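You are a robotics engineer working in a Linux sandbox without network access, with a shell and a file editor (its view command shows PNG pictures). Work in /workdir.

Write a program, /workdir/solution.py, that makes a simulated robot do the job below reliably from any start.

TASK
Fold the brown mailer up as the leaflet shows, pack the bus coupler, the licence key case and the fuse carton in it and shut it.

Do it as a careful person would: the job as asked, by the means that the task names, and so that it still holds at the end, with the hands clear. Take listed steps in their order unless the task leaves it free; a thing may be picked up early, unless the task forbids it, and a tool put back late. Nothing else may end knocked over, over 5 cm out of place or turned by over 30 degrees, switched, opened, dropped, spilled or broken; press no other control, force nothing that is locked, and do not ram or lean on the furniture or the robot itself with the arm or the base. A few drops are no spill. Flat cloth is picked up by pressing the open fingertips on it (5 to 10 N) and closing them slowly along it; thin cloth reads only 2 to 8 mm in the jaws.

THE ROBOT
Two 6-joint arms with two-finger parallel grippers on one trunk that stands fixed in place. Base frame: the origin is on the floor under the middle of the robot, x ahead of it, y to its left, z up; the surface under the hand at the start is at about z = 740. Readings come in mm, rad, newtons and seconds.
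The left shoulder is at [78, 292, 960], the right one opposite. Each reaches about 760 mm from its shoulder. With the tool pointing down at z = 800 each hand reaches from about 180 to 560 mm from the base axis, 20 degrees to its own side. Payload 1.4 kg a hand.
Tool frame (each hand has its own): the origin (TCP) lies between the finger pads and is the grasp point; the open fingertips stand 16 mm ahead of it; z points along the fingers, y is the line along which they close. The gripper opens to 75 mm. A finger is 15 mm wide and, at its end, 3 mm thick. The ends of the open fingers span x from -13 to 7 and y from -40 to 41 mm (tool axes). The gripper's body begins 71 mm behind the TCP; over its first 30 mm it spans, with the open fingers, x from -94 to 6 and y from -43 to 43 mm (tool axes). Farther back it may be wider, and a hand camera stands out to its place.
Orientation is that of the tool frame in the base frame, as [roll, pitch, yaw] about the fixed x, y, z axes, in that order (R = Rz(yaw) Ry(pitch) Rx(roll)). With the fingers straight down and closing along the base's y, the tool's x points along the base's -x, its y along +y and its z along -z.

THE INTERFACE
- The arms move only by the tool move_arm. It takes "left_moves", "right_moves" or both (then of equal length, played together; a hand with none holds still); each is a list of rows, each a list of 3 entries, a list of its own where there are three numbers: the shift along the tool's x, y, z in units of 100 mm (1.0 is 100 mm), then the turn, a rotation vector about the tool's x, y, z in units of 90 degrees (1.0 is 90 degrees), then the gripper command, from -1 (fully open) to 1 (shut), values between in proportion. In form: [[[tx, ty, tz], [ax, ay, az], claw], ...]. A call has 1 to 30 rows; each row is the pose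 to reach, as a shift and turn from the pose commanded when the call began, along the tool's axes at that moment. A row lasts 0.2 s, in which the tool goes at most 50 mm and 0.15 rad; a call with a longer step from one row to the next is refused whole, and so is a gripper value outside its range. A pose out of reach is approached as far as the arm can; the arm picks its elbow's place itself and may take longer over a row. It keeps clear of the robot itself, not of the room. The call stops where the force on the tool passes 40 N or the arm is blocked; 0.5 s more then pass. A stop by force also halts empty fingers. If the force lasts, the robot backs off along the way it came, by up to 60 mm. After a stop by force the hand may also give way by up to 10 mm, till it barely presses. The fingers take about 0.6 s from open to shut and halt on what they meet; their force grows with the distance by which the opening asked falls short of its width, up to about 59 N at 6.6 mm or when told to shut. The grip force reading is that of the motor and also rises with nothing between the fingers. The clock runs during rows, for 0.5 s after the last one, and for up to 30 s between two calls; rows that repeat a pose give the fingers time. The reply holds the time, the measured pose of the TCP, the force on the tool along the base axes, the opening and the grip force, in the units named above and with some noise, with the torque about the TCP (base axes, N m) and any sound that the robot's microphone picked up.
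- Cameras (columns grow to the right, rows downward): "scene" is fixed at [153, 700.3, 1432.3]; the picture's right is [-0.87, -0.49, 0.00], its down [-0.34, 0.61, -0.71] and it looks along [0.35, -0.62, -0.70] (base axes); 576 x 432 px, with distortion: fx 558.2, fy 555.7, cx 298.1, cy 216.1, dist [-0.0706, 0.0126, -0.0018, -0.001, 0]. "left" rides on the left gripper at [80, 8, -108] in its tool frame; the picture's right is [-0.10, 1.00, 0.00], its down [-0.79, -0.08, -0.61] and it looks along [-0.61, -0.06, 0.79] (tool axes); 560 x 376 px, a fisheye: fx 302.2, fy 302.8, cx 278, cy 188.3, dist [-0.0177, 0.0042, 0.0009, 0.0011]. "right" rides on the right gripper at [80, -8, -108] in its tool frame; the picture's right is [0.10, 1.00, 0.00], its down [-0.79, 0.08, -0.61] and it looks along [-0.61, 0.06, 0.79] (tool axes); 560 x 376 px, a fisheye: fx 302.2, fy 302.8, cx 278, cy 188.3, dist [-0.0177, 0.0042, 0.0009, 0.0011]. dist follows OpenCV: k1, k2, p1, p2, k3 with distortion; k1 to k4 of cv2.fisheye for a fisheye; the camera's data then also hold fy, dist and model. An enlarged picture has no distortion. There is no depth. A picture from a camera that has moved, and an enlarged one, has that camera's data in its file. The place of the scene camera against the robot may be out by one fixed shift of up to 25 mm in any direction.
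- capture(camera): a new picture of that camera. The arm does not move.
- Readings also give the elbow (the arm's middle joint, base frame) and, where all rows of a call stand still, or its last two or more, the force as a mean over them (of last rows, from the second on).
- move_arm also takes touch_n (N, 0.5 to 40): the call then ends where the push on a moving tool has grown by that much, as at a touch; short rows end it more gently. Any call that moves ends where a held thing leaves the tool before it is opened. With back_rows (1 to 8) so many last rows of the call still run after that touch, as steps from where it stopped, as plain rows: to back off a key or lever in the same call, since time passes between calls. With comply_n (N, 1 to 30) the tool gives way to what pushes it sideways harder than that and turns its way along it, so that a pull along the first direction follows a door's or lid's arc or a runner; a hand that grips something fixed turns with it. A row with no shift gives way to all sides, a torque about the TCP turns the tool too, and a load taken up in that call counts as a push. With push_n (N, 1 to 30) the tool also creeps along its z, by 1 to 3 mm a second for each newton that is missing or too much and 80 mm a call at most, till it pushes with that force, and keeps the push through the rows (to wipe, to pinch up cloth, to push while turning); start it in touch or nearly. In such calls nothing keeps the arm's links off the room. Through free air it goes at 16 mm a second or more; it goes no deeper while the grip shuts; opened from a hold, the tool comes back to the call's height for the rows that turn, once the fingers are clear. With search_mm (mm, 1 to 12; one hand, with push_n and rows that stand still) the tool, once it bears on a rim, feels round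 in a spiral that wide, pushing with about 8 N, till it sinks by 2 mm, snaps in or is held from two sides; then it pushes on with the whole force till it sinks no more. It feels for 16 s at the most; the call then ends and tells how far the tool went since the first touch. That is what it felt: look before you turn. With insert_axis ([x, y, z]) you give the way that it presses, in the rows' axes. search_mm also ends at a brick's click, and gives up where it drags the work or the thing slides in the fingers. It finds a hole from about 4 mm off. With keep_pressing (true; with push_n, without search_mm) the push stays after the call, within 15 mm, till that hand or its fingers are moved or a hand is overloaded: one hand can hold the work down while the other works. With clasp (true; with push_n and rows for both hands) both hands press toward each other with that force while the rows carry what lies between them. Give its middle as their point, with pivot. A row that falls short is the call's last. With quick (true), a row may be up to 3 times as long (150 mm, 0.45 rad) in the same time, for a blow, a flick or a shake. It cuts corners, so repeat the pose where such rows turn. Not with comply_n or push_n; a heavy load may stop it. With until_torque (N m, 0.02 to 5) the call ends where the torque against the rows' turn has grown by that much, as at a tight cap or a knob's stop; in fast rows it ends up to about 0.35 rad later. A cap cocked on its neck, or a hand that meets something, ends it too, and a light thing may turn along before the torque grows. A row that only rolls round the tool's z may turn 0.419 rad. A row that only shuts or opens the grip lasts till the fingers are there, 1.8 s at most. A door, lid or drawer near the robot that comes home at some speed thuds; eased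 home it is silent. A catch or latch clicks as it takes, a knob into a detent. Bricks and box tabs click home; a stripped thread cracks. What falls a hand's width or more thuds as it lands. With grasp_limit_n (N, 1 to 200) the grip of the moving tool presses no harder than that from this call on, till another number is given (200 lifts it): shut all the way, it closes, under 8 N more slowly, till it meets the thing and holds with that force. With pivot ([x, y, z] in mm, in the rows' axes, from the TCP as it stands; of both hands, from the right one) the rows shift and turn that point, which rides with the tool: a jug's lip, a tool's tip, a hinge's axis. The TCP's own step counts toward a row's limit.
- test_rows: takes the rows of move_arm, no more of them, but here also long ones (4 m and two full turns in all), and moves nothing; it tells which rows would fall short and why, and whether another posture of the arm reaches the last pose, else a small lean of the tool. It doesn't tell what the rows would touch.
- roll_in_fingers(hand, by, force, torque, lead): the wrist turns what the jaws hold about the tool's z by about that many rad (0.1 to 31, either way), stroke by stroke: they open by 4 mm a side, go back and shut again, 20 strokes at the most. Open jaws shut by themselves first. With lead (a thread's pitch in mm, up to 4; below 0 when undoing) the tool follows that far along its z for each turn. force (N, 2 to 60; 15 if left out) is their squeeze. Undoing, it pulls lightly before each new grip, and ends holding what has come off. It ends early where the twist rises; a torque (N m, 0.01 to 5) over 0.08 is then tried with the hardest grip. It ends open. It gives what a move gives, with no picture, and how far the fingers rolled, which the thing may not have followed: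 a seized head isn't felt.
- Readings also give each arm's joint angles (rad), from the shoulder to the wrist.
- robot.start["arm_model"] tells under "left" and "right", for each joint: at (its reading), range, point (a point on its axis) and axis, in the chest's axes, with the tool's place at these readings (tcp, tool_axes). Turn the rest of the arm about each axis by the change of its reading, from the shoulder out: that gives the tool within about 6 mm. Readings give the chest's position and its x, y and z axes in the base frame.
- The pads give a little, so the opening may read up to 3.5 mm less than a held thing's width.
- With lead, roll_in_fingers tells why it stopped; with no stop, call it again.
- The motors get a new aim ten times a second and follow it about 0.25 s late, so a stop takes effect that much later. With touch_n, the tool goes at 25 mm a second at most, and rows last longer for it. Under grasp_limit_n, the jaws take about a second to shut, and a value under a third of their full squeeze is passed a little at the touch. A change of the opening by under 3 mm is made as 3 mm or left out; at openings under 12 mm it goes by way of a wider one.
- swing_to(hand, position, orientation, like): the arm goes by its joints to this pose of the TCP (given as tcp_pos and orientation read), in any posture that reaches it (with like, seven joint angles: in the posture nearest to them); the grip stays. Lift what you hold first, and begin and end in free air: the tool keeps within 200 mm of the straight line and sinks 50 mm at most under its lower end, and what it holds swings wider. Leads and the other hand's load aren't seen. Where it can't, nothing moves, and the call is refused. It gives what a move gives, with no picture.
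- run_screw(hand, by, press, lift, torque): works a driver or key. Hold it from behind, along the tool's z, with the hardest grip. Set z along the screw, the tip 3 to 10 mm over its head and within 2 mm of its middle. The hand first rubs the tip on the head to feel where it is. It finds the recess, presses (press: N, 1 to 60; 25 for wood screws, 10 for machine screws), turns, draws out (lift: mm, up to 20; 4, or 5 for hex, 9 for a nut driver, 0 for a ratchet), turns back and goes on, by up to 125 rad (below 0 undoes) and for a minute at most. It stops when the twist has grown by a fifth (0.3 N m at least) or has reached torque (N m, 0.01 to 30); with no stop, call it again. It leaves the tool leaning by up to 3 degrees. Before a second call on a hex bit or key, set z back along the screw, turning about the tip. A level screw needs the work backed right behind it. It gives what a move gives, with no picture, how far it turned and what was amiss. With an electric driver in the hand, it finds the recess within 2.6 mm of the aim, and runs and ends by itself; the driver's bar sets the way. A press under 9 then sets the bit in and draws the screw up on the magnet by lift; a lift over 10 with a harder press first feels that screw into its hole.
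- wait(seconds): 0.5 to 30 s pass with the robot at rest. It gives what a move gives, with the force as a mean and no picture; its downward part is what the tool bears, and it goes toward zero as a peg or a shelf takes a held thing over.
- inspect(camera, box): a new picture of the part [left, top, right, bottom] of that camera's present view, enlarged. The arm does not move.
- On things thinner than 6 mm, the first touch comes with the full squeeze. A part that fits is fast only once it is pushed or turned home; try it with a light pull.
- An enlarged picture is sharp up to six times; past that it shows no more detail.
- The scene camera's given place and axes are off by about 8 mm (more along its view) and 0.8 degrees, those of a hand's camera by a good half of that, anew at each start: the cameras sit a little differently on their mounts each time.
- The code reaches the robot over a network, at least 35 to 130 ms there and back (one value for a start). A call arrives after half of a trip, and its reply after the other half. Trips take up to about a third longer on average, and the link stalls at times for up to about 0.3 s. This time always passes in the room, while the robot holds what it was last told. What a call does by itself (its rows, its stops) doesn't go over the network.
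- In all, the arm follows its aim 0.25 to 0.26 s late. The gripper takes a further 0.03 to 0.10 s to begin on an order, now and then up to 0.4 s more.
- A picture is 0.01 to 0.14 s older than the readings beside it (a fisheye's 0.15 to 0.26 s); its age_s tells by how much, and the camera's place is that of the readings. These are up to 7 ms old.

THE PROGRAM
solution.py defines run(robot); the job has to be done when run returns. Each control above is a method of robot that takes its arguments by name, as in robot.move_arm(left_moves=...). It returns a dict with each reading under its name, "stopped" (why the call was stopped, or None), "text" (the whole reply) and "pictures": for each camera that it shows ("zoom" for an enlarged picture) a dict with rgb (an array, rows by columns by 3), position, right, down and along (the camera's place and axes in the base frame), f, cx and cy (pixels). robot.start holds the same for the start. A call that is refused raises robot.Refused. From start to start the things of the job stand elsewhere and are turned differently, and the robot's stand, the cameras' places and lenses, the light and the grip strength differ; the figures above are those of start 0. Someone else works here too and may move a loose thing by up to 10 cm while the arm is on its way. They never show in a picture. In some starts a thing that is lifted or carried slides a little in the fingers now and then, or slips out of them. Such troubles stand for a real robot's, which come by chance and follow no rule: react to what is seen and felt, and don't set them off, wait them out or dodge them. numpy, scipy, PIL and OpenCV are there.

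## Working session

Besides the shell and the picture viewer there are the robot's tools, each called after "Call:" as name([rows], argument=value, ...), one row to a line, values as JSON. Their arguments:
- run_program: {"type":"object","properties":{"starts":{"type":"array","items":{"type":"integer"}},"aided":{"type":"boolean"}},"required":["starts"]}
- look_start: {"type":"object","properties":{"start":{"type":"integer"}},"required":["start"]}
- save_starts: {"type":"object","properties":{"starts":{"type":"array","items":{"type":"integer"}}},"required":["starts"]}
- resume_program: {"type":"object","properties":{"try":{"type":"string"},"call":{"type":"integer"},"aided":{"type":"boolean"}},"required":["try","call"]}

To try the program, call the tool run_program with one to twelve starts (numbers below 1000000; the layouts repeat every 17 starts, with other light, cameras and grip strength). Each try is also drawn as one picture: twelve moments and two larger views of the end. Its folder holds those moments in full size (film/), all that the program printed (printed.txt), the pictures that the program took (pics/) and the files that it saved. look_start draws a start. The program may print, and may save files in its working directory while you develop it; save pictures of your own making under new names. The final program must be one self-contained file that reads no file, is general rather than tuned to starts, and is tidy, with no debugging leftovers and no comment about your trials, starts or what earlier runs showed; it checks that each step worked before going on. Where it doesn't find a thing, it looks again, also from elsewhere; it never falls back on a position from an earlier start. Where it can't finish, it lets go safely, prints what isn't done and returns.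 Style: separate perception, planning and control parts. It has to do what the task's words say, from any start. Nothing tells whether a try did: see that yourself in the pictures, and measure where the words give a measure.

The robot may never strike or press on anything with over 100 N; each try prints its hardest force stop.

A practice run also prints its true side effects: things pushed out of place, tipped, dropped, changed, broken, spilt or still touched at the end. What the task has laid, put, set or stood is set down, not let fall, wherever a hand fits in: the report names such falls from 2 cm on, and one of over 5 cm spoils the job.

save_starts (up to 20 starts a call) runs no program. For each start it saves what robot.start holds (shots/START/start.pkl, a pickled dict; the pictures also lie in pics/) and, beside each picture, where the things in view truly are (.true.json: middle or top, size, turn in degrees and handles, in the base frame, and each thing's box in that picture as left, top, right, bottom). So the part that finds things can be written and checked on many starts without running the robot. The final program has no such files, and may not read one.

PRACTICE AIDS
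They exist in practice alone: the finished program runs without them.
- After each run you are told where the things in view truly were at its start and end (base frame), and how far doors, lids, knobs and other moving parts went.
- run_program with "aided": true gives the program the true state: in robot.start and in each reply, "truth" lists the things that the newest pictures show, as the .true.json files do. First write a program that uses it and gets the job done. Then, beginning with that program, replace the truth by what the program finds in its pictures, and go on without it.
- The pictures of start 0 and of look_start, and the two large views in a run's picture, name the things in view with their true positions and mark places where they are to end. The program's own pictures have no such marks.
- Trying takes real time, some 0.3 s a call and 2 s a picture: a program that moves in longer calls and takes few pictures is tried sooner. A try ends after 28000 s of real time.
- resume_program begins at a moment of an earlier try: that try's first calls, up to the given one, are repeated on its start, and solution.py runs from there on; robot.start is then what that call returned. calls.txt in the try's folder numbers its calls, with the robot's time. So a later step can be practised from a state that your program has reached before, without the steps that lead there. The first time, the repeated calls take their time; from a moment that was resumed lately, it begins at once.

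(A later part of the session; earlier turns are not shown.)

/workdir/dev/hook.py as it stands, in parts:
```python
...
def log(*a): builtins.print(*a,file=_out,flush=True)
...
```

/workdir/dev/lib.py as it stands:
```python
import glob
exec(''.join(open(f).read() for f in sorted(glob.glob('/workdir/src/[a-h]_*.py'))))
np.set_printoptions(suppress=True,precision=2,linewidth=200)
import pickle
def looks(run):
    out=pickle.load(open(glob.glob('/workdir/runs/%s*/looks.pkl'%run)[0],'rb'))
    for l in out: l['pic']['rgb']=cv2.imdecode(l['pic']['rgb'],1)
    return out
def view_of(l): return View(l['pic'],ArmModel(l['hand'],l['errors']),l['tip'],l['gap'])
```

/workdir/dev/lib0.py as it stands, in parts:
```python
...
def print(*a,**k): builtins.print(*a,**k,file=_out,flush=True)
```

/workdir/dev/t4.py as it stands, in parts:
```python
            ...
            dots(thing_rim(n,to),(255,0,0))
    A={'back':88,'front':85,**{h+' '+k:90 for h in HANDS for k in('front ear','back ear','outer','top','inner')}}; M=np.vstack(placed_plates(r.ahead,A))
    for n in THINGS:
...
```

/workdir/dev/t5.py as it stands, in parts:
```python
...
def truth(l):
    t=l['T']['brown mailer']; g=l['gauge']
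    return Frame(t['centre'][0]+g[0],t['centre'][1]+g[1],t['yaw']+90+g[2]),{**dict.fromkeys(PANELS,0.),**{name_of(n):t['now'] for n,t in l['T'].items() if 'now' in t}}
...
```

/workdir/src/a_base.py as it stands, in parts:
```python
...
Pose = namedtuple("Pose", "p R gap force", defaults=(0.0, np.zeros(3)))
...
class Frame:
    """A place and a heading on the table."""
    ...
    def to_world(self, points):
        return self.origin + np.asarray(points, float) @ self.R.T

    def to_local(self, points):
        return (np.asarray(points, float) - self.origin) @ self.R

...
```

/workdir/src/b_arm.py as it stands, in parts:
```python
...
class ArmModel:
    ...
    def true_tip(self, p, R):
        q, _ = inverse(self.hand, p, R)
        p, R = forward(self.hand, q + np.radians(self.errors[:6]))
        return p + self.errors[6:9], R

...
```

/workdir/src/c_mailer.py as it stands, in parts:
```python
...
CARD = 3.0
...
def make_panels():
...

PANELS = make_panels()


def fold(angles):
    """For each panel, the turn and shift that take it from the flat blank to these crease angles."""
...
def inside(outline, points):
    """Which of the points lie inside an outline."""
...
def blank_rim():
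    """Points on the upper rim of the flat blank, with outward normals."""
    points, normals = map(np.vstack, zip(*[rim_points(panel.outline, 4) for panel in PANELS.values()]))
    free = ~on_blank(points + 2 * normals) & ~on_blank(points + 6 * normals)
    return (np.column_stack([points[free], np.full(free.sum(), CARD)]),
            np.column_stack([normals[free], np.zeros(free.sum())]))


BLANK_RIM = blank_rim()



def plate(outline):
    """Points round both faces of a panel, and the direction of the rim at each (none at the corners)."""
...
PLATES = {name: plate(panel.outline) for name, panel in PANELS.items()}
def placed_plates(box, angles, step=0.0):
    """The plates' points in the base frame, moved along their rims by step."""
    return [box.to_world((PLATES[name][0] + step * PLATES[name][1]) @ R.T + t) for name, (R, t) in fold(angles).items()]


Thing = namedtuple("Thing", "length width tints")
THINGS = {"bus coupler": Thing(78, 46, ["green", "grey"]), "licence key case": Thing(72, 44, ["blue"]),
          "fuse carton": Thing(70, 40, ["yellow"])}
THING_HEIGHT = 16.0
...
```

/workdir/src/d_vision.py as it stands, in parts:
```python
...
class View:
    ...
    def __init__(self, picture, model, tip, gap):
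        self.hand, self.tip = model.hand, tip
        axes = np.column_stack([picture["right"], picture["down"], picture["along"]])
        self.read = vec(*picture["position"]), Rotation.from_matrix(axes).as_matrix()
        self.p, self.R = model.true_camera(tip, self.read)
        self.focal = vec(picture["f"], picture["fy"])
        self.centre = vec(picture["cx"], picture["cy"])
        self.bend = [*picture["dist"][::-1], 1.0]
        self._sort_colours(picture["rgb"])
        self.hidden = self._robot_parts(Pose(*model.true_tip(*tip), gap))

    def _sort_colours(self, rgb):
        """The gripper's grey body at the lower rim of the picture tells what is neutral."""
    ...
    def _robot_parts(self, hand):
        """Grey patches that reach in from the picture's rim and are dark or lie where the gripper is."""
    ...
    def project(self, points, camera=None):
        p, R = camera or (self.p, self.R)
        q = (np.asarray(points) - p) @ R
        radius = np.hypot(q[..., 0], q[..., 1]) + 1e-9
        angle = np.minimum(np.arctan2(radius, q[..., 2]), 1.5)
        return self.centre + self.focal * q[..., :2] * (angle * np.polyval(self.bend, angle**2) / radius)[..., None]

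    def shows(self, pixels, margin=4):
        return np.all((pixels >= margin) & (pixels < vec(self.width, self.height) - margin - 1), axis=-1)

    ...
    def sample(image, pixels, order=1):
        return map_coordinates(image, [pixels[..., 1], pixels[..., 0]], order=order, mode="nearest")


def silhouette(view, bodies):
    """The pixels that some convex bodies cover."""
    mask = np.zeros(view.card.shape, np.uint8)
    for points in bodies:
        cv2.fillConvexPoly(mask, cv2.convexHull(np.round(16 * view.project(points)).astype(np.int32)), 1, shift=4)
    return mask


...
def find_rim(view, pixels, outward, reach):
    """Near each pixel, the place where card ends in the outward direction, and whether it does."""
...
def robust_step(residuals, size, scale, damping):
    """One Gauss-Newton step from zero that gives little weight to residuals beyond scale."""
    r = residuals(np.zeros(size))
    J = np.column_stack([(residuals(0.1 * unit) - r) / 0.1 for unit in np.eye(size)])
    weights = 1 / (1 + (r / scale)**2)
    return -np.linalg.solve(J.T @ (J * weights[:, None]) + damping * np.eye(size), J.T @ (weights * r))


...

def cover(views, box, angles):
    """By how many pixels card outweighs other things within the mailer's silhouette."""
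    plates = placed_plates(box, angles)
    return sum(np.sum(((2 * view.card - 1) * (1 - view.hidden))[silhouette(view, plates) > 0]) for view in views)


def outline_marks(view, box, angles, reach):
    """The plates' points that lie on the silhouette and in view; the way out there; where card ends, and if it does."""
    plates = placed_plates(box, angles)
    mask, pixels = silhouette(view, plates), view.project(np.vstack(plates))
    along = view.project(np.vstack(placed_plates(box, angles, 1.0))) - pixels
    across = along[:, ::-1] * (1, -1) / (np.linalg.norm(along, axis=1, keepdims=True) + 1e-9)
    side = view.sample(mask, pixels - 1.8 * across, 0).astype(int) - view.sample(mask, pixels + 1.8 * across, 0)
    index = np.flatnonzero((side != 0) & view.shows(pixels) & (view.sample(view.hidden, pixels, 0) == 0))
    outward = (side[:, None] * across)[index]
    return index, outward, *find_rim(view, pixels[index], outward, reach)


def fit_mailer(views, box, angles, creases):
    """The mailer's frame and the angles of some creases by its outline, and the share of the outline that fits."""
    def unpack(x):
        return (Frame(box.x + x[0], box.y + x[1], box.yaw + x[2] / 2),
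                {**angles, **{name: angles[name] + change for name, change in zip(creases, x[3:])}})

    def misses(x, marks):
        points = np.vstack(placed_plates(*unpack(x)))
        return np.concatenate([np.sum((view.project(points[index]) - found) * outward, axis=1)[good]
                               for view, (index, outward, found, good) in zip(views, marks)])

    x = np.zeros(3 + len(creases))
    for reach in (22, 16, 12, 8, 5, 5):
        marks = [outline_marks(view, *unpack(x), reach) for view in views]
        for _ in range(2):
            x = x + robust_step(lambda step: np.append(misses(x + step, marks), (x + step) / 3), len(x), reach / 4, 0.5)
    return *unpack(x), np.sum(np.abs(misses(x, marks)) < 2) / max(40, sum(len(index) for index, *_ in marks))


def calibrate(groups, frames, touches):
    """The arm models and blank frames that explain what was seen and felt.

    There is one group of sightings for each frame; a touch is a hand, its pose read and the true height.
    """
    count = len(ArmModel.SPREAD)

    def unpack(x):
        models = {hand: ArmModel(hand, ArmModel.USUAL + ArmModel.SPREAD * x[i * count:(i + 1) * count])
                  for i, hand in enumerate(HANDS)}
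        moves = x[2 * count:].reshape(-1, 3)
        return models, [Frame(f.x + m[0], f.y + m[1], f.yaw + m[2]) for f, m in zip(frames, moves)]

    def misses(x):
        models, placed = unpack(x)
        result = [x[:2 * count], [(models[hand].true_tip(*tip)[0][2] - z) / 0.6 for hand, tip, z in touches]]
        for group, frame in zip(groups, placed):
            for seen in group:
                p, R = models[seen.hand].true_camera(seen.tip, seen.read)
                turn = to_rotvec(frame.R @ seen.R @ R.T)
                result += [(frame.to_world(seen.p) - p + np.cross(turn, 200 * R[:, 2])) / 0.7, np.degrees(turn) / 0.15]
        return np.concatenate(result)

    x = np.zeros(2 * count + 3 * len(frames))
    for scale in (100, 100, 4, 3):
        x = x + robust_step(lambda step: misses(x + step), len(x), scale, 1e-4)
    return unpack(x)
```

View /workdir/tmp/a.png

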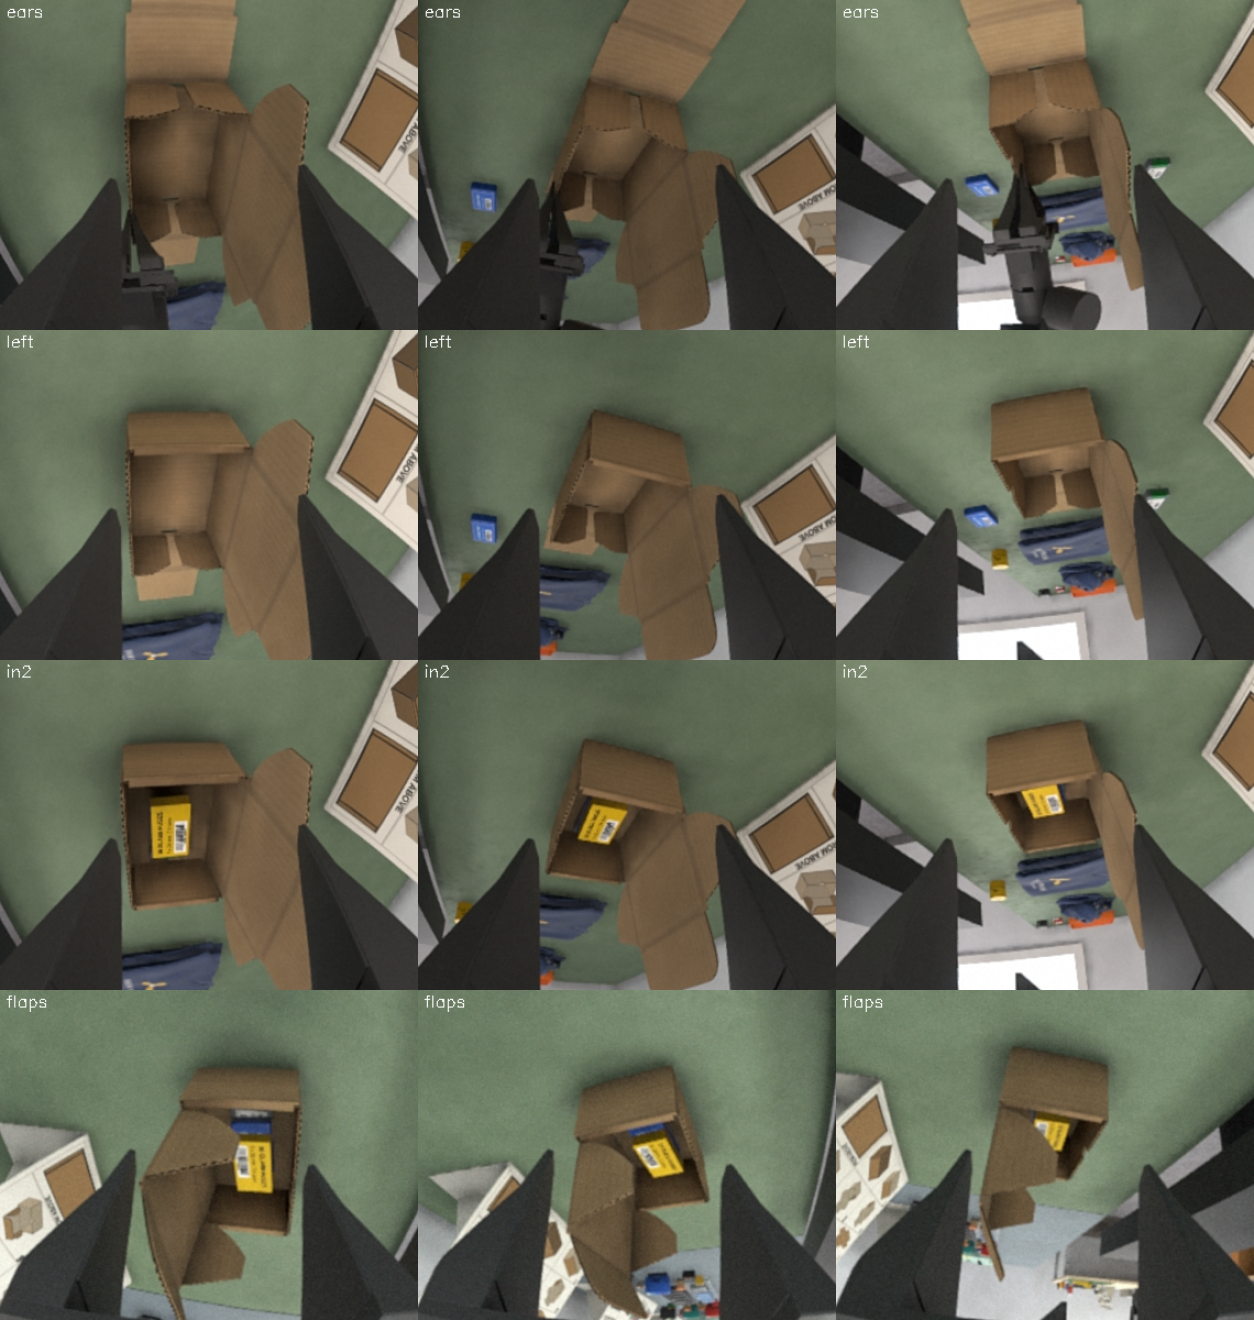

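```bash
cd /workdir/dev; cat > t7.py <<'E'
exec(open('/workdir/dev/t5.py').read().split("if __name__")[0])
from itertools import groupby
rng=np.random.default_rng(0)
CRE={'back':['back','lid','tuck'],'front':['back','front','lid','tuck']}
for run in sys.argv[1].split(','):
  L=[l for l in looks(run) if l['tag'] and l['gauge'] and l['tag']!='pick']
  for tag,g in groupby(L,lambda l:l['tag']):
    g=list(g); V=[view_of(l) for l in g]; box,ang=truth(g[0]); cre=['back','front','lid','tuck']; s='%-6s'%tag
    for sel in ([0],[1],[0,2],[0,1,2]):
        E=[];t=time.time()
        for k in range(2):
            b0=Frame(box.x+rng.normal()*6,box.y+rng.normal()*6,box.yaw+rng.normal()*2); a0={**ang,**{c:ang[c]+rng.normal()*4 for c in cre}}
            b,a,sh=fit_mailer([V[i] for i in sel],b0,a0,cre); E.append([b.x-box.x,b.y-box.y,b.yaw-box.yaw,*[a[c]-ang[c] for c in cre],sh*100])
        E=np.array(E); E=E[np.abs(E).argmax(0),range(8)]
        s+=' |'+' '.join('%3.0f'%e for e in E)
    print(s,'%.1fs'%((time.time()-t)/2))
E
python3 t7.py 078_start0,078_start10
```

```text
back   | -0  -0   1   2   0  -5   5  90 | -1  -1   0   2   1   3  -4  89 | -1  -0   0   1  -0  -3   8  94 | -1  -0   0   2   0  -3   8  92 0.1s
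front  | -1   1   0   2   5  -3  -9  95 | -1  -0  -0   1   8  -3  -4  94 | -1   1   0   1  -1  -2  -3  96 | -1   0   0   2  -1  -5  -2  95 0.1s
ahead  |  0  -1   0   1   1  -0  -4  93 | -1  -1   0   1  -7  -1   6  91 | -1  -1   0   0   1   0  -8  91 | -1  -1   0   0   2   0 -15  91 0.1s
rbe    | -0   1   1   1   1  -2  -5  93 | -2  -0   0  -0  -1  -1   5  90 | -1   1   0  -1   1   1  -6  91 | -1   1   0  -1   1   1  -1  90 0.1s
rfe    | -1   2   0   1   1  -2  -4  94 | -1   1   0  -0   5  -1   5  99 | -1   2   0  -1   1   1  -4  95 | -1   2   0  -1   1   1  -3  96 0.1s
swap   |  1   1  -1  -0   1  -1   3  96 | -0   3  -0   2  -2  -3   3  91 | -1   2  -0  -0   2   1  -1  89 | -0   2  -0   1   2  -0  -1  91 0.1s
ears   | -0   1  -0  -0   2  -0  -1  90 | -0   1   0   1   8  -1  -1  94 | -0   2   0   1   1  -1  -3  90 | -0   2   0   1   1  -1  -2  92 0.2s
left   | -0   1   0  -1   8   1  -1 100 | -1   1   0   0   2  -1  -0 100 | -1   2   1  -0   2   0  -2  99 | -1   1   1   0   1  -1  -2  99 0.2s
swap2  |  1  -0   0   1   1  -1  -8  96 | -1  -0   0   1   7  -1   5  94 |  6  -3  -3  10  -2  -8  -5  92 | -1  -1   0   1   2  -1  -4  91 0.2s
sides  | -2   1   1  -3   3  21  -1  97 | -1   1   0  -0   1   1  -0  98 |  7   1  -5  12  -2   1  -3  97 | -1   1   0  -0   1   1  -2  98 0.2s
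in0    |  0   1  -0   1   1  -0   6  99 | -1  -0  -1   1   1  -2   3  98 | -1   0  -0   0   1  -0 -14  95 | -1   0  -0   1   1  -0  -4  96 0.2s
in1    | -3   1   1  -3   7  17   4  97 | -1  -0  -1   1   2  -2   5  99 | -2   0  -0  -1   2   1  -2  96 | -1   0  -1   0   1  -0  -3  96 0.2s
in2    | -1   0  -1  -1   2   1  -3  98 | -0   2  -0   1   1  -2  -4  96 | -1   2  -1  -0   2  -0  -2  98 | -0   2  -0   1   1  -1  -0  97 0.2s
tuck   |  1   1   0  -0   1   1  -0  98 |  1   2   1   1  -4  -1  15  98 |  0   2   0  -0   1   2  -3  92 |  1   2   0   0   1   1  -2  94 0.2s
flaps  |  0   1  -0   1   1  -1   1  98 | -1   0  -1   1   1  -1   1  97 | -0   1  -0   0   1   0  -1  96 | -0   0  -0   1   1  -0  -1  97 0.2s
back   | -1  -0   0   1   1   0   3 100 | -2  -1   0   1   1  -2  -4  99 | -2  -0   0   1   0  -2   5  96 | -2  -0   0   2   1  -2   6  97 0.2s
front  | -1  -0   0  -1  -3   2   4  98 | -2  -2  -0  -2  -5   1   5  99 | -2  -1  -0  -0  -1   1  -5  96 | -2  -1  -0  -2  -1   3  -4  97 0.2s
ahead  | -2   0   1   0   1   1  -1  98 | -2   1   1   1   2  -2   9  95 | -2  -0   1   1   2  -0   0  95 | -2  -0   1   0   2  -0   5  95 0.2s
rbe    | -1   1   1  -1   4   2  -5  99 | -1   0   1  -1  -3   1   4  95 | -2   1   1  -0   1   1  -2  99 | -2   1   1  -1   1   2  -4  97 0.2s
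rfe    | -2   1   1  -1   1   2 -21  99 | -2   1   1  -1   4   1   5  99 | -2   1   1  -1   1   2  -3  99 | -2   1   1  -1   2   2  -0  99 0.2s
swap   | -1  -1   1  -0   5   0   2  97 | -1   1   1   2  -6  -3  -1 100 | -1   1   1   2   1  -2   1  90 | -1   1   1   1   1  -2   1  94 0.1s
ears   | -0  -1   0   1   3  -1  -4  95 | -1  -1   1   0  -4  -1   2  96 | -1   1   1   2   0  -3   1  93 | -1   0   1   1   1  -2   1  94 0.1s
left   |  1  -2   0   0  -0  -1  -2  94 | -1  -2   0   1   7  -1   2  99 | -0  -1   1   2   0  -3   2  92 | -1  -1   1   1   0  -2   2  92 0.2s
swap2  | -1   1   1   1   0  -1   9  90 | -2  -1   0   2   4  -2   3  98 | -1  -1   0   2   1  -3   2  94 | -1  -1   0   2   1  -3   2  95 0.1s
sides  | -1   1   0   1   0  -2  -8  96 | -2  -1  -0   2   2  -4  -2  96 | -1  -1  -0   1   1  -1  -2  97 | -2  -1  -0   1   1  -2   5  96 0.2s
in0    | -1   1  -0   1   1  -1   2  93 | -2  -1  -0   1  -1  -0   3  99 | -1  -0  -1   2   0  -4   4  93 | -1  -1  -0   2   1  -2   3  95 0.1s
in1    | -1   1   1   1   1  -1   6  90 | -2  -1   0   1  -2  -1   1  97 | -1  -1   0   2   1  -3   1  94 | -2  -1   0   1   1  -2  -1  95 0.2s
in2    |  1  -1   0  -0   1   1  -2  97 | -1   0   1   1   4  -2  -1 100 | -1   0   1   0   2  -0  -2  90 | -1   0   1   1   1  -1   1  94 0.2s
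tuck   |  1  -1   0  -0   1   2  -0  99 | -1  -0   1  -1  -2   4  -4  99 | -1   0   1   0   2   1  -1  90 | -1  -0   1  -0   1   2  53  93 0.2s
flaps  | -2   1   1   0   1   1   1  96 | -1  -1   1   1  -2   2   3  92 | -2  -0   1   1   1   0   2  97 | -1  -1   1   1   1   0   2  94 0.2s
```

```bash
cd /workdir/dev; cat > t8.py <<'E'
exec(open('/workdir/dev/t5.py').read().split("if __name__")[0])
from itertools import groupby
def unobstructed(view,box,angles,points):
    free=np.ones(len(points),bool); eye,points=box.to_local(view.p),box.to_local(points)
    for name,(R,t) in fold(angles).items():
        a,b=(eye-t)@R,(points-t)@R
        share=(CARD/2-a[2])/(b[:,2]-a[2]+1e-9)
        free&=~(inside(PANELS[name].outline,a+share[:,None]*(b-a))&(share>0)&((1-share)*np.linalg.norm(b-a,axis=1)>6))
    return free
def edge_score(views,box,angles,name):
    i=list(PANELS).index(name); tot=[]
    for v in views:
        P=placed_plates(box,angles)[i]; px=v.project(P); al=v.project(placed_plates(box,angles,1.)[i])-px
        ac=al[:,::-1]*(1,-1)/(np.linalg.norm(al,axis=1,keepdims=True)+1e-9)
        ok=unobstructed(v,box,angles,P)&v.shows(px)&(v.sample(v.hidden,px,0)==0)&(np.abs(PLATES[name][0][:,1])>95)&(np.linalg.norm(al,axis=1)>0)
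        g=np.log(v.light); d=[np.abs(v.sample(g,px+(o+1.5)*ac)-v.sample(g,px+(o-1.5)*ac)) for o in (-1,0,1)]
        tot+=list(np.minimum(np.max(d,0),.2)[ok])
    return np.sum(tot)/(len(tot)+15)
for run in sys.argv[1].split(','):
  L=[l for l in looks(run) if l['tag'] in ('ahead','rbe','rfe','swap','ears')]
  for tag,g in groupby(L,lambda l:l['tag']):
    g=list(g); V=[view_of(l) for l in g]; box,ang=truth(g[0]); box,ang,_=fit_mailer(V,box,ang,['back','front','lid']); h=g[0]['hand']
    for ear in ('back ear','front ear'):
        n=h+' '+ear; A=np.arange(-15,121,5); c=np.array([cover(V,box,{**ang,n:a}) for a in A]); e=np.array([edge_score(V,box,{**ang,n:a},n) for a in A])
        print('%-6s'%tag,ear,'%3.0f'%ang[n],'cover',A[c.argmax()],(c-c[21])[1::4].astype(int),'edge',A[e.argmax()],(e*100).astype(int)[1::2])
E
python3 t8.py 078_start0,078_start10
```

```text
ahead  back ear -12 cover -10 [3937 2336  967   60   13    0   -9] edge -10 [14  9  5  4  3  3  3  3  3  2  2  2  2  3]
ahead  front ear  -1 cover 0 [-124  201    0    0    0    0    0] edge 0 [ 8 13  8  6  5  4  4  4  5  6  4  3  4  5]
rbe    back ear  87 cover 120 [-4705 -3106 -1388  -233   -15     0    12] edge 90 [ 4  7  5  5  6  5  7  6  6  9 15  7  5  5]
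rbe    front ear  -1 cover 0 [-139  206    0    0    0    0    0] edge 0 [ 8 13  8  6  5  4  4  4  4  4  3  4  4  5]
rfe    back ear  87 cover 120 [-4670 -3091 -1375  -233   -16     0    16] edge 90 [ 4  7  5  5  5  5  7  7  6 10 16  8  5  5]
rfe    front ear  90 cover 45 [-1899  -378    -1     0     0     0     1] edge 90 [ 5  8  4  5  3  4  5  7  8 10 12  9  5  5]
swap   back ear -12 cover -10 [4529 2974 1355  223   22    0  -19] edge -10 [15 10  5  3  3  2  4  4  3  2  2  2  2  2]
swap   front ear  -1 cover 0 [-23 229   1   0   0   0   0] edge -5 [ 9 13  7  6  4  3  3  3  4  4  3  2  2  3]
ears   back ear  88 cover 85 [-3264 -1398  -349   -11    -6     0     0] edge 85 [ 4  6  5  3  3  4  4  5  6  9 10  6  3  3]
ears   front ear  93 cover 25 [-1386  -161     0     0     0     0     0] edge 90 [ 5  8  4  2  2  3  4  5  7  9 11  7  5  5]
ahead  back ear -10 cover -10 [3691 2396 1011   83   11    0  -23] edge -10 [16 11  5  5  3  3  4  3  3  2  2  2  2  2]
ahead  front ear  -1 cover 0 [-102  142    1    0    0    0    0] edge 0 [ 8 14  8  6  4  4  4  4  4  5  3  3  4  4]
rbe    back ear  87 cover 120 [-4582 -3107 -1413  -240   -13     0     7] edge 85 [ 3  6  5  4  4  4  8  6  5  9 10  5  4  4]
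rbe    front ear  -1 cover 0 [-132  134    2    0    0    0    0] edge 0 [ 8 14  8  5  4  4  4  4  5  4  3  3  3  4]
rfe    back ear  87 cover 120 [-4538 -3070 -1389  -226    -6     0    23] edge 85 [ 4  6  5  4  4  4  8  7  5  8 10  5  4  3]
rfe    front ear  90 cover 20 [-1610  -246     0     0     0     0     1] edge 90 [ 6  9  5  4  3  3  4  5  7 10 12  8  5  4]
swap   back ear -10 cover -10 [4123 2869 1338  214   14    0  -23] edge -10 [14 10  5  4  4  3  4  4  3  3  2  2  2  3]
swap   front ear  -1 cover 0 [-27 151   0   0   0   0   0] edge -5 [ 9 13  8  5  5  4  4  4  5  5  4  3  3  3]
ears   back ear  90 cover 80 [-3235 -1482  -439   -12    -9     0     0] edge 90 [ 4  6  5  3  4  5  5  5  7  9 12  8  4  4]
ears   front ear  88 cover 20 [-1169   -94     0     0     0     0     0] edge 85 [ 5  7  5  3  4  4  5  6  8 11 10  6  5  5]
```

```bash
cd /workdir
python3 - <<'E'
s=open('src/d_vision.py').read()
a=s.index('def cover('); b=s.index('def calibrate(')
new='''def cover(views, box, angles):
    """By how many pixels card outweighs other things within the mailer's silhouette."""
    plates = placed_plates(box, angles)
    return sum(cv2.sumElems(view.evidence * silhouette(view, plates))[0] for view in views)


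def rim_pixels(view, box, angles):
    """The pixels of the plates' points, the direction across the rim at each, and which the robot doesn't hide."""
    pixels = view.project(np.vstack(placed_plates(box, angles)))
    along = view.project(np.vstack(placed_plates(box, angles, 1.0))) - pixels
    across = along[:, ::-1] * (1, -1) / (np.linalg.norm(along, axis=1, keepdims=True) + 1e-9)
    return pixels, across, view.shows(pixels) & (view.sample(view.hidden, pixels, 0) == 0) & across.any(axis=1)


def outline_marks(view, box, angles, reach):
    """The plates' points that lie on the silhouette and in view; the way out there; where card ends, and if it does."""
    mask = silhouette(view, placed_plates(box, angles))
    pixels, across, shown = rim_pixels(view, box, angles)
    side = view.sample(mask, pixels - 1.8 * across, 0).astype(int) - view.sample(mask, pixels + 1.8 * across, 0)
    index = np.flatnonzero((side != 0) & shown)
    outward = (side[:, None] * across)[index]
    return index, outward, *find_rim(view, pixels[index], outward, reach)


def fit_outline(views, box, angles, creases):
    """The mailer's frame and the angles of some creases by its outline, and the share of the outline that fits."""
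    def unpack(x):
        return (Frame(box.x + x[0], box.y + x[1], box.yaw + x[2] / 2),
                {**angles, **{name: angles[name] + change for name, change in zip(creases, x[3:])}})

    def misses(x, marks):
        points = np.vstack(placed_plates(*unpack(x)))
        return np.concatenate([np.sum((view.project(points[index]) - found) * outward, axis=1)[good]
                               for view, (index, outward, found, good) in zip(views, marks)])

    x = np.zeros(3 + len(creases))
    for reach in (16, 12, 8, 5, 5):
        marks = [outline_marks(view, *unpack(x), reach) for view in views]
        for _ in range(2):
            x = x + robust_step(lambda step: np.append(misses(x + step, marks), (x + step) / 3), len(x), reach / 4, 0.5)
    return *unpack(x), np.sum(np.abs(misses(x, marks)) < 2) / max(40, sum(len(index) for index, *_ in marks))


def unobstructed(view, box, angles, points):
    """Which of some points no panel hides from the camera."""
    eye, points, free = box.to_local(view.p), box.to_local(points), np.ones(len(points), bool)
    for name, (R, t) in fold(angles).items():
        start, rays = (eye - t) @ R, (points - eye) @ R
        share = (CARD / 2 - start[2]) / (rays[:, 2] + 1e-9)
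        in_front = (share > 0) & ((1 - share) * np.linalg.norm(rays, axis=1) > 6)
        free &= ~(in_front & inside(PANELS[name].outline, start + share[:, None] * rays))
    return free


def rim_contrast(views, box, angles, flap):
    """How sharply the brightness changes across the free rim of a flap; this also shows against other card."""
    rim, steps = free_rim(flap), []
    for view in views:
        pixels, across, shown = (values[rim] for values in rim_pixels(view, box, angles))
        shown &= unobstructed(view, box, angles, np.vstack(placed_plates(box, angles))[rim])
        line = np.log([view.sample(view.light, pixels + offset * across) for offset in np.arange(-2.5, 3)])
        steps += list(np.minimum(np.abs(line[3:] - line[:3]).max(axis=0), 0.2)[shown])
    return np.sum(steps) / (len(steps) + 15)


def nearby_frames(box, shifts, turns):
    return [Frame(box.x + dx, box.y + dy, box.yaw + turn) for dx, dy, turn in product(shifts, shifts, turns)]


def read_mailer(views, box, guesses, creases):
    """The mailer's frame, its angles and the share of its outline that fits, from guesses at the angles.

    Large panels are told by the silhouette, and small flaps by their rims.
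    """
    large = [name for name in creases if name not in SMALL_FLAPS]
    angles = max(guesses, key=lambda guess: cover(views, box, guess))
    for shift, turn in ((10, 3), (4, 1.5)):
        box = max(nearby_frames(box, (0, -shift, shift), (0, -turn, turn)), key=lambda frame: cover(views, frame, angles))
        for name in large:
            best = max(CREASE_ANGLES, key=lambda a: cover(views, box, {**angles, name: a}) - 5 * abs(a - angles[name]))
            angles = {**angles, name: best}
    box, angles, _ = fit_outline(views, box, angles, large)
    for name in creases:
        if name in SMALL_FLAPS:
            angles[name] = max(CREASE_ANGLES, key=lambda a: rim_contrast(views, box, {**angles, name: a}, name))
    return fit_outline(views, box, angles, creases)


def search_mailer(views, box, angles):
    """The rough frame of a mailer that has been moved."""
    for shifts, turns in ((range(-120, 121, 30), (0, -20, 20)), ((0, -15, 15), range(-24, 25, 6))):
        box = max(nearby_frames(box, shifts, turns), key=lambda frame: cover(views, frame, angles))
    return box


def lies_inside(name, views, box, floor):
    """Whether a thing's tint shows on top of what the mailer holds."""
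    x, y = np.meshgrid(np.arange(-40, 41, 2.0), np.arange(-66, 67, 2.0))
    points = box.to_world(np.stack([x, y, np.full(x.shape, floor + THING_HEIGHT)], axis=-1))
    return max(view.sample(view.tints[THINGS[name].tints[0]], view.project(points)).mean() for view in views) > 0.02


'''
s=s[:a]+new+s[b:]
s=s.replace("""        self.hidden = self._robot_parts(Pose(*model.true_tip(*tip), gap))
""","""        self.hidden = self._robot_parts(Pose(*model.true_tip(*tip), gap))
        self.evidence = ((2 * self.card - 1) * (1 - self.hidden)).astype(np.float32)
""")
open('src/d_vision.py','w').write(s)
s=open('src/c_mailer.py').read()
s=s.replace("BLANK_RIM = blank_rim()\n\n\n\n","BLANK_RIM = blank_rim()\n\n\n")
s=s.replace('''PANELS = make_panels()
''','''PANELS = make_panels()
SMALL_FLAPS = [name for name in PANELS if name.endswith(("ear", "wing", "tuck"))]
CREASE_ANGLES = range(-15, 121, 4)
''')
s=s.replace('''Thing = namedtuple(''','''def free_rim(name):
    """The indices of those of all plates' points that lie on a panel, away from its hinge."""
    first = sum(len(PLATES[other][0]) for other in list(PANELS)[:list(PANELS).index(name)])
    offsets, (along_x, along_y) = PLATES[name][0][:, :2] - PANELS[name].hinge, PANELS[name].axis
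    return first + np.flatnonzero(np.abs(offsets @ (along_y, -along_x)) > 10)


Thing = namedtuple(''')
open('src/c_mailer.py','w').write(s)
E
cd dev; cat > t7.py <<'E'
exec(open('/workdir/dev/t5.py').read().split("if __name__")[0])
from itertools import groupby
rng=np.random.default_rng(0)
side=lambda h:{h+' outer':90,h+' top':90,h+' inner':90}
ears=lambda h:{h+' back ear':88,h+' front ear':88}
EXP={'back':{'back':85},'front':{'front':83},'rbe':ears('right'),'rfe':ears('right'),'ears':ears('left'),'left':side('left'),'sides':side('right'),'tuck':{'tuck':66,'left wing':0,'right wing':88},'flaps':{'tuck':66,'left wing':88,'right wing':88}}
for run in sys.argv[1].split(','):
  L=[l for l in looks(run) if l['tag'] and l['gauge'] and l['tag']!='pick']; A=dict.fromkeys(PANELS,0.); n=0
  for tag,g in groupby(L,lambda l:l['tag']):
    g=list(g); V=[view_of(l) for l in g]; box,ang=truth(g[0]); e=EXP.get(tag,{}); cre=list(dict.fromkeys(['back','front','lid',*e])); t=time.time()
    b0=Frame(box.x+rng.normal()*7,box.y+rng.normal()*7,box.yaw+rng.normal()*2)
    b,A,sh=read_mailer(V,b0,[{**A,**e},A],cre)
    print('%-6s'%tag,'%3.0f %3.0f %3.0f'%(b.x-box.x,b.y-box.y,b.yaw-box.yaw),'%.2f'%sh,' '.join('%s %.0f/%.0f'%(''.join(w[0] for w in c.split()),A[c],ang[c]) for c in cre),'%.1fs'%(time.time()-t))
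    if tag in('sides','in0','in1','in2'):
        x,y=np.meshgrid(np.arange(-40,41,2.),np.arange(-66,67,2.))
        print('   ',[np.array([v.sample(v.tints[T.tints[0]],v.project(b.to_world(np.stack([x,y,0*x+19+16*i],-1)))).mean()*100 for v in V]).round() for i,T in enumerate(THINGS.values())])
E
python3 t7.py 078_start0,078_start10,078_start4
```

```text
back    -1  -0   0 0.87 b 85/86 f 0/0 l 3/-0 0.8s
front   -1   1   0 0.92 b 70/71 f 59/83 l -1/-0 0.9s
ahead   -1  -2   0 0.82 b 70/73 f 90/88 l 6/-0 0.8s
rbe     -1   0   0 0.85 b 62/64 f 90/88 l 1/-0 rbe 90/87 rfe -0/-1 1.4s
rfe     -1   2   0 0.92 b 63/64 f 84/83 l 1/-0 rbe 90/87 rfe 89/90 1.4s
swap    -0   3  -0 0.88 b 66/66 f 89/88 l 2/-1 0.8s
ears    -0   1   0 0.91 b 87/87 f 89/88 l -2/-1 lbe 85/88 lfe 89/93 1.4s
left    -1   1   1 0.98 b 85/85 f 89/87 l -1/-1 lo 88/90 lt 89/92 li 89/87 1.7s
swap2   -1  -1   0 0.89 b 86/85 f 89/87 l -2/-1 0.9s
sides   -1   1   0 0.94 b 91/91 f 89/87 l -0/-0 ro 89/90 rt 99/90 ri 86/90 1.5s
    [array([0., 0., 0.], dtype=float32), array([0., 0., 0.], dtype=float32), array([1., 0., 2.], dtype=float32)]
in0     -1   0  -0 0.94 b 84/84 f 88/87 l -2/-2 0.8s
    [array([2., 2., 0.], dtype=float32), array([0., 0., 0.], dtype=float32), array([1., 0., 2.], dtype=float32)]
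in1     -1   0  -1 0.93 b 84/84 f 88/87 l -2/-2 0.8s
    [array([0., 0., 0.], dtype=float32), array([23., 22., 13.], dtype=float32), array([0., 0., 1.], dtype=float32)]
in2     -0   2  -0 0.98 b 84/84 f 89/87 l -3/-2 0.8s
    [array([0., 0., 0.], dtype=float32), array([0., 0., 0.], dtype=float32), array([27., 29., 24.], dtype=float32)]
tuck     0   2   1 0.93 b 86/86 f 88/87 l 2/2 t 26/28 lw 0/1 rw 86/86 1.7s
flaps   -0   1  -0 0.93 b 90/90 f 89/87 l -1/-0 t 28/28 lw 92/89 rw 84/86 2.5s
back    -2  -0   0 0.94 b 85/85 f 0/0 l 4/2 0.9s
front   -2  -1  -0 0.94 b 66/70 f 81/83 l 7/2 0.8s
ahead   -2  -1   1 0.89 b 70/72 f 90/88 l 6/2 0.9s
rbe     -1   0   1 0.92 b 62/62 f 90/88 l 2/2 rbe 86/87 rfe -0/-1 1.3s
rfe     -2   0   1 0.94 b 62/63 f 84/83 l 3/2 rbe 86/87 rfe 88/90 1.4s
swap    -1   2   1 0.91 b 65/65 f 89/88 l 2/2 0.8s
ears    -1   0   1 0.93 b 87/85 f 88/88 l -1/1 lbe 90/90 lfe 84/88 1.3s
left    -1  -1   1 0.93 b 85/84 f 88/87 l -1/1 lo 90/90 lt 89/93 li 89/87 1.7s
swap2   -1  -1   0 0.95 b 86/84 f 89/88 l -1/1 0.9s
sides   -2  -1  -0 0.96 b 85/84 f 85/84 l -0/1 ro 19/18 rt 54/96 ri 53/2 1.5s
    [array([0., 0., 0.], dtype=float32), array([0., 0., 0.], dtype=float32), array([0., 0., 1.], dtype=float32)]
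in0     -1  -1  -0 0.95 b 85/84 f 84/84 l -2/0 0.9s
    [array([5., 2., 1.], dtype=float32), array([0., 0., 0.], dtype=float32), array([0., 0., 1.], dtype=float32)]
in1     -1  -1   0 0.94 b 85/84 f 85/84 l -2/0 1.0s
    [array([3., 0., 0.], dtype=float32), array([27., 26., 12.], dtype=float32), array([0., 0., 0.], dtype=float32)]
in2     -1  -0   1 0.88 b 84/84 f 85/84 l -2/0 1.0s
    [array([0., 0., 0.], dtype=float32), array([11., 12.,  4.], dtype=float32), array([27., 31., 29.], dtype=float32)]
tuck    -1  -0   1 0.90 b 84/84 f 85/84 l 5/4 t 65/66 lw 0/1 rw 89/88 2.2s
flaps   -1  -1   1 0.93 b 89/88 f 89/88 l 3/3 t 68/66 lw 85/87 rw 89/87 2.0s
back    -1   1  -0 0.98 b -0/0 f 1/0 l 1/-0 1.3s
front   -1  -0   1 0.99 b -0/0 f 1/0 l 0/-0 1.0s
ahead   -0  -0   1 0.98 b -1/0 f 1/0 l 2/-0 0.9s
```

```bash
cd /workdir; python3 - <<'E'
s=open('src/d_vision.py').read()
s=s.replace('''    return max(view.sample(view.tints[THINGS[name].tints[0]], view.project(points)).mean() for view in views) > 0.02
''','''    return any(view.sample(sum(view.tints[tint] for tint in THINGS[name].tints) * (1 - view.hidden),
                           view.project(points)).mean() > 0.08 for view in views)
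''')
s=s.replace("Whether a thing's tint shows","Whether a thing's tints show")
open('src/d_vision.py','w').write(s)
s=open('src/c_mailer.py').read()
s=s.replace('("ear", "wing", "tuck")','("front", "ear", "wing", "tuck")')
open('src/c_mailer.py','w').write(s)
s=open('dev/t7.py').read()
s=s.replace("v.tints[T.tints[0]]","sum(v.tints[t] for t in T.tints)*(1-v.hidden)").replace("[np.array([v.sample","*[np.array([v.sample")
open('dev/t7.py','w').write(s)
E
cd dev; python3 t7.py 078_start0,078_start10,078_start4 | cut -c1-110
```

```text
back    -1  -0   0 0.87 b 84/86 f 0/0 l 3/-0 1.1s
front   -1   0  -0 0.87 b 69/71 f 45/83 l 1/-0 1.0s
ahead   -1  -2   0 0.82 b 70/73 f 90/88 l 6/-0 0.9s
rbe     -1   0   0 0.85 b 62/64 f 90/88 l 1/-0 rbe 90/87 rfe -0/-1 1.5s
rfe     -1   2   0 0.92 b 63/64 f 84/83 l 1/-0 rbe 90/87 rfe 89/90 1.5s
swap    -0   3  -0 0.88 b 66/66 f 89/88 l 2/-1 0.9s
ears    -0   1   0 0.91 b 87/87 f 89/88 l -2/-1 lbe 85/88 lfe 89/93 1.4s
left    -1   1   1 0.97 b 85/85 f 89/87 l -1/-1 lo 88/90 lt 89/92 li 89/87 1.5s
swap2   -1  -1   0 0.88 b 86/85 f 89/87 l -2/-1 0.9s
sides   -1   1   0 0.94 b 91/91 f 89/87 l -0/-0 ro 90/90 rt 99/90 ri 86/90 1.4s
    [0. 0. 0.] [0. 0. 0.] [1. 0. 2.]
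in0     -1   0  -0 0.94 b 84/84 f 88/87 l -2/-2 1.0s
    [26. 14.  3.] [0. 0. 0.] [1. 0. 2.]
in1     -1   0  -1 0.93 b 84/84 f 88/87 l -2/-2 0.9s
    [10.  5.  5.] [23. 22. 13.] [0. 0. 1.]
in2     -0   2  -0 0.98 b 84/84 f 89/87 l -3/-2 1.0s
    [4. 5. 4.] [0. 0. 0.] [27. 29. 24.]
tuck     0   2   1 0.94 b 86/86 f 88/87 l 2/2 t 26/28 lw 0/1 rw 86/86 1.9s
flaps   -0   1  -0 0.93 b 90/90 f 89/87 l -1/-0 t 28/28 lw 92/89 rw 84/86 1.9s
back    -2  -0   0 0.94 b 84/85 f 0/0 l 4/2 1.0s
front   -2  -1  -0 0.95 b 66/70 f 81/83 l 7/2 0.9s
ahead   -2  -1   1 0.89 b 70/72 f 90/88 l 7/2 0.9s
rbe     -1   0   1 0.93 b 62/62 f 90/88 l 2/2 rbe 86/87 rfe -0/-1 1.5s
rfe     -2   0   1 0.95 b 62/63 f 84/83 l 3/2 rbe 86/87 rfe 88/90 1.5s
swap    -1   2   1 0.91 b 65/65 f 89/88 l 2/2 0.8s
ears    -1   0   1 0.94 b 87/85 f 89/88 l -1/1 lbe 90/90 lfe 84/88 1.4s
left    -1  -1   1 0.92 b 85/84 f 88/87 l -1/1 lo 90/90 lt 89/93 li 89/87 1.5s
swap2   -1  -1   0 0.95 b 86/84 f 89/88 l -1/1 0.9s
sides   -1  -1  -0 0.96 b 85/84 f 85/84 l -0/1 ro 19/18 rt 54/96 ri 53/2 1.5s
    [0. 0. 0.] [0. 0. 0.] [0. 0. 1.]
in0     -1  -1  -0 0.95 b 85/84 f 84/84 l -2/0 0.9s
    [31. 21.  4.] [0. 0. 0.] [0. 0. 1.]
in1     -1  -1   0 0.94 b 85/84 f 85/84 l -2/0 0.9s
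    [12.  7.  6.] [27. 26. 12.] [0. 0. 0.]
in2     -1  -0   1 0.88 b 84/84 f 85/84 l -1/0 0.9s
    [10.  9.  6.] [11. 12.  4.] [27. 31. 29.]
tuck    -1  -0   1 0.89 b 84/84 f 85/84 l 5/4 t 65/66 lw 0/1 rw 89/88 1.8s
flaps   -1  -1   1 0.93 b 89/88 f 89/88 l 3/3 t 68/66 lw 85/87 rw 90/87 1.8s
back    -1   1  -0 0.99 b -0/0 f 1/0 l 1/-0 1.1s
front   -1  -0   1 0.99 b -0/0 f 1/0 l 0/-0 0.9s
ahead   -0  -0   1 0.98 b -1/0 f 1/0 l 2/-0 0.9s
```

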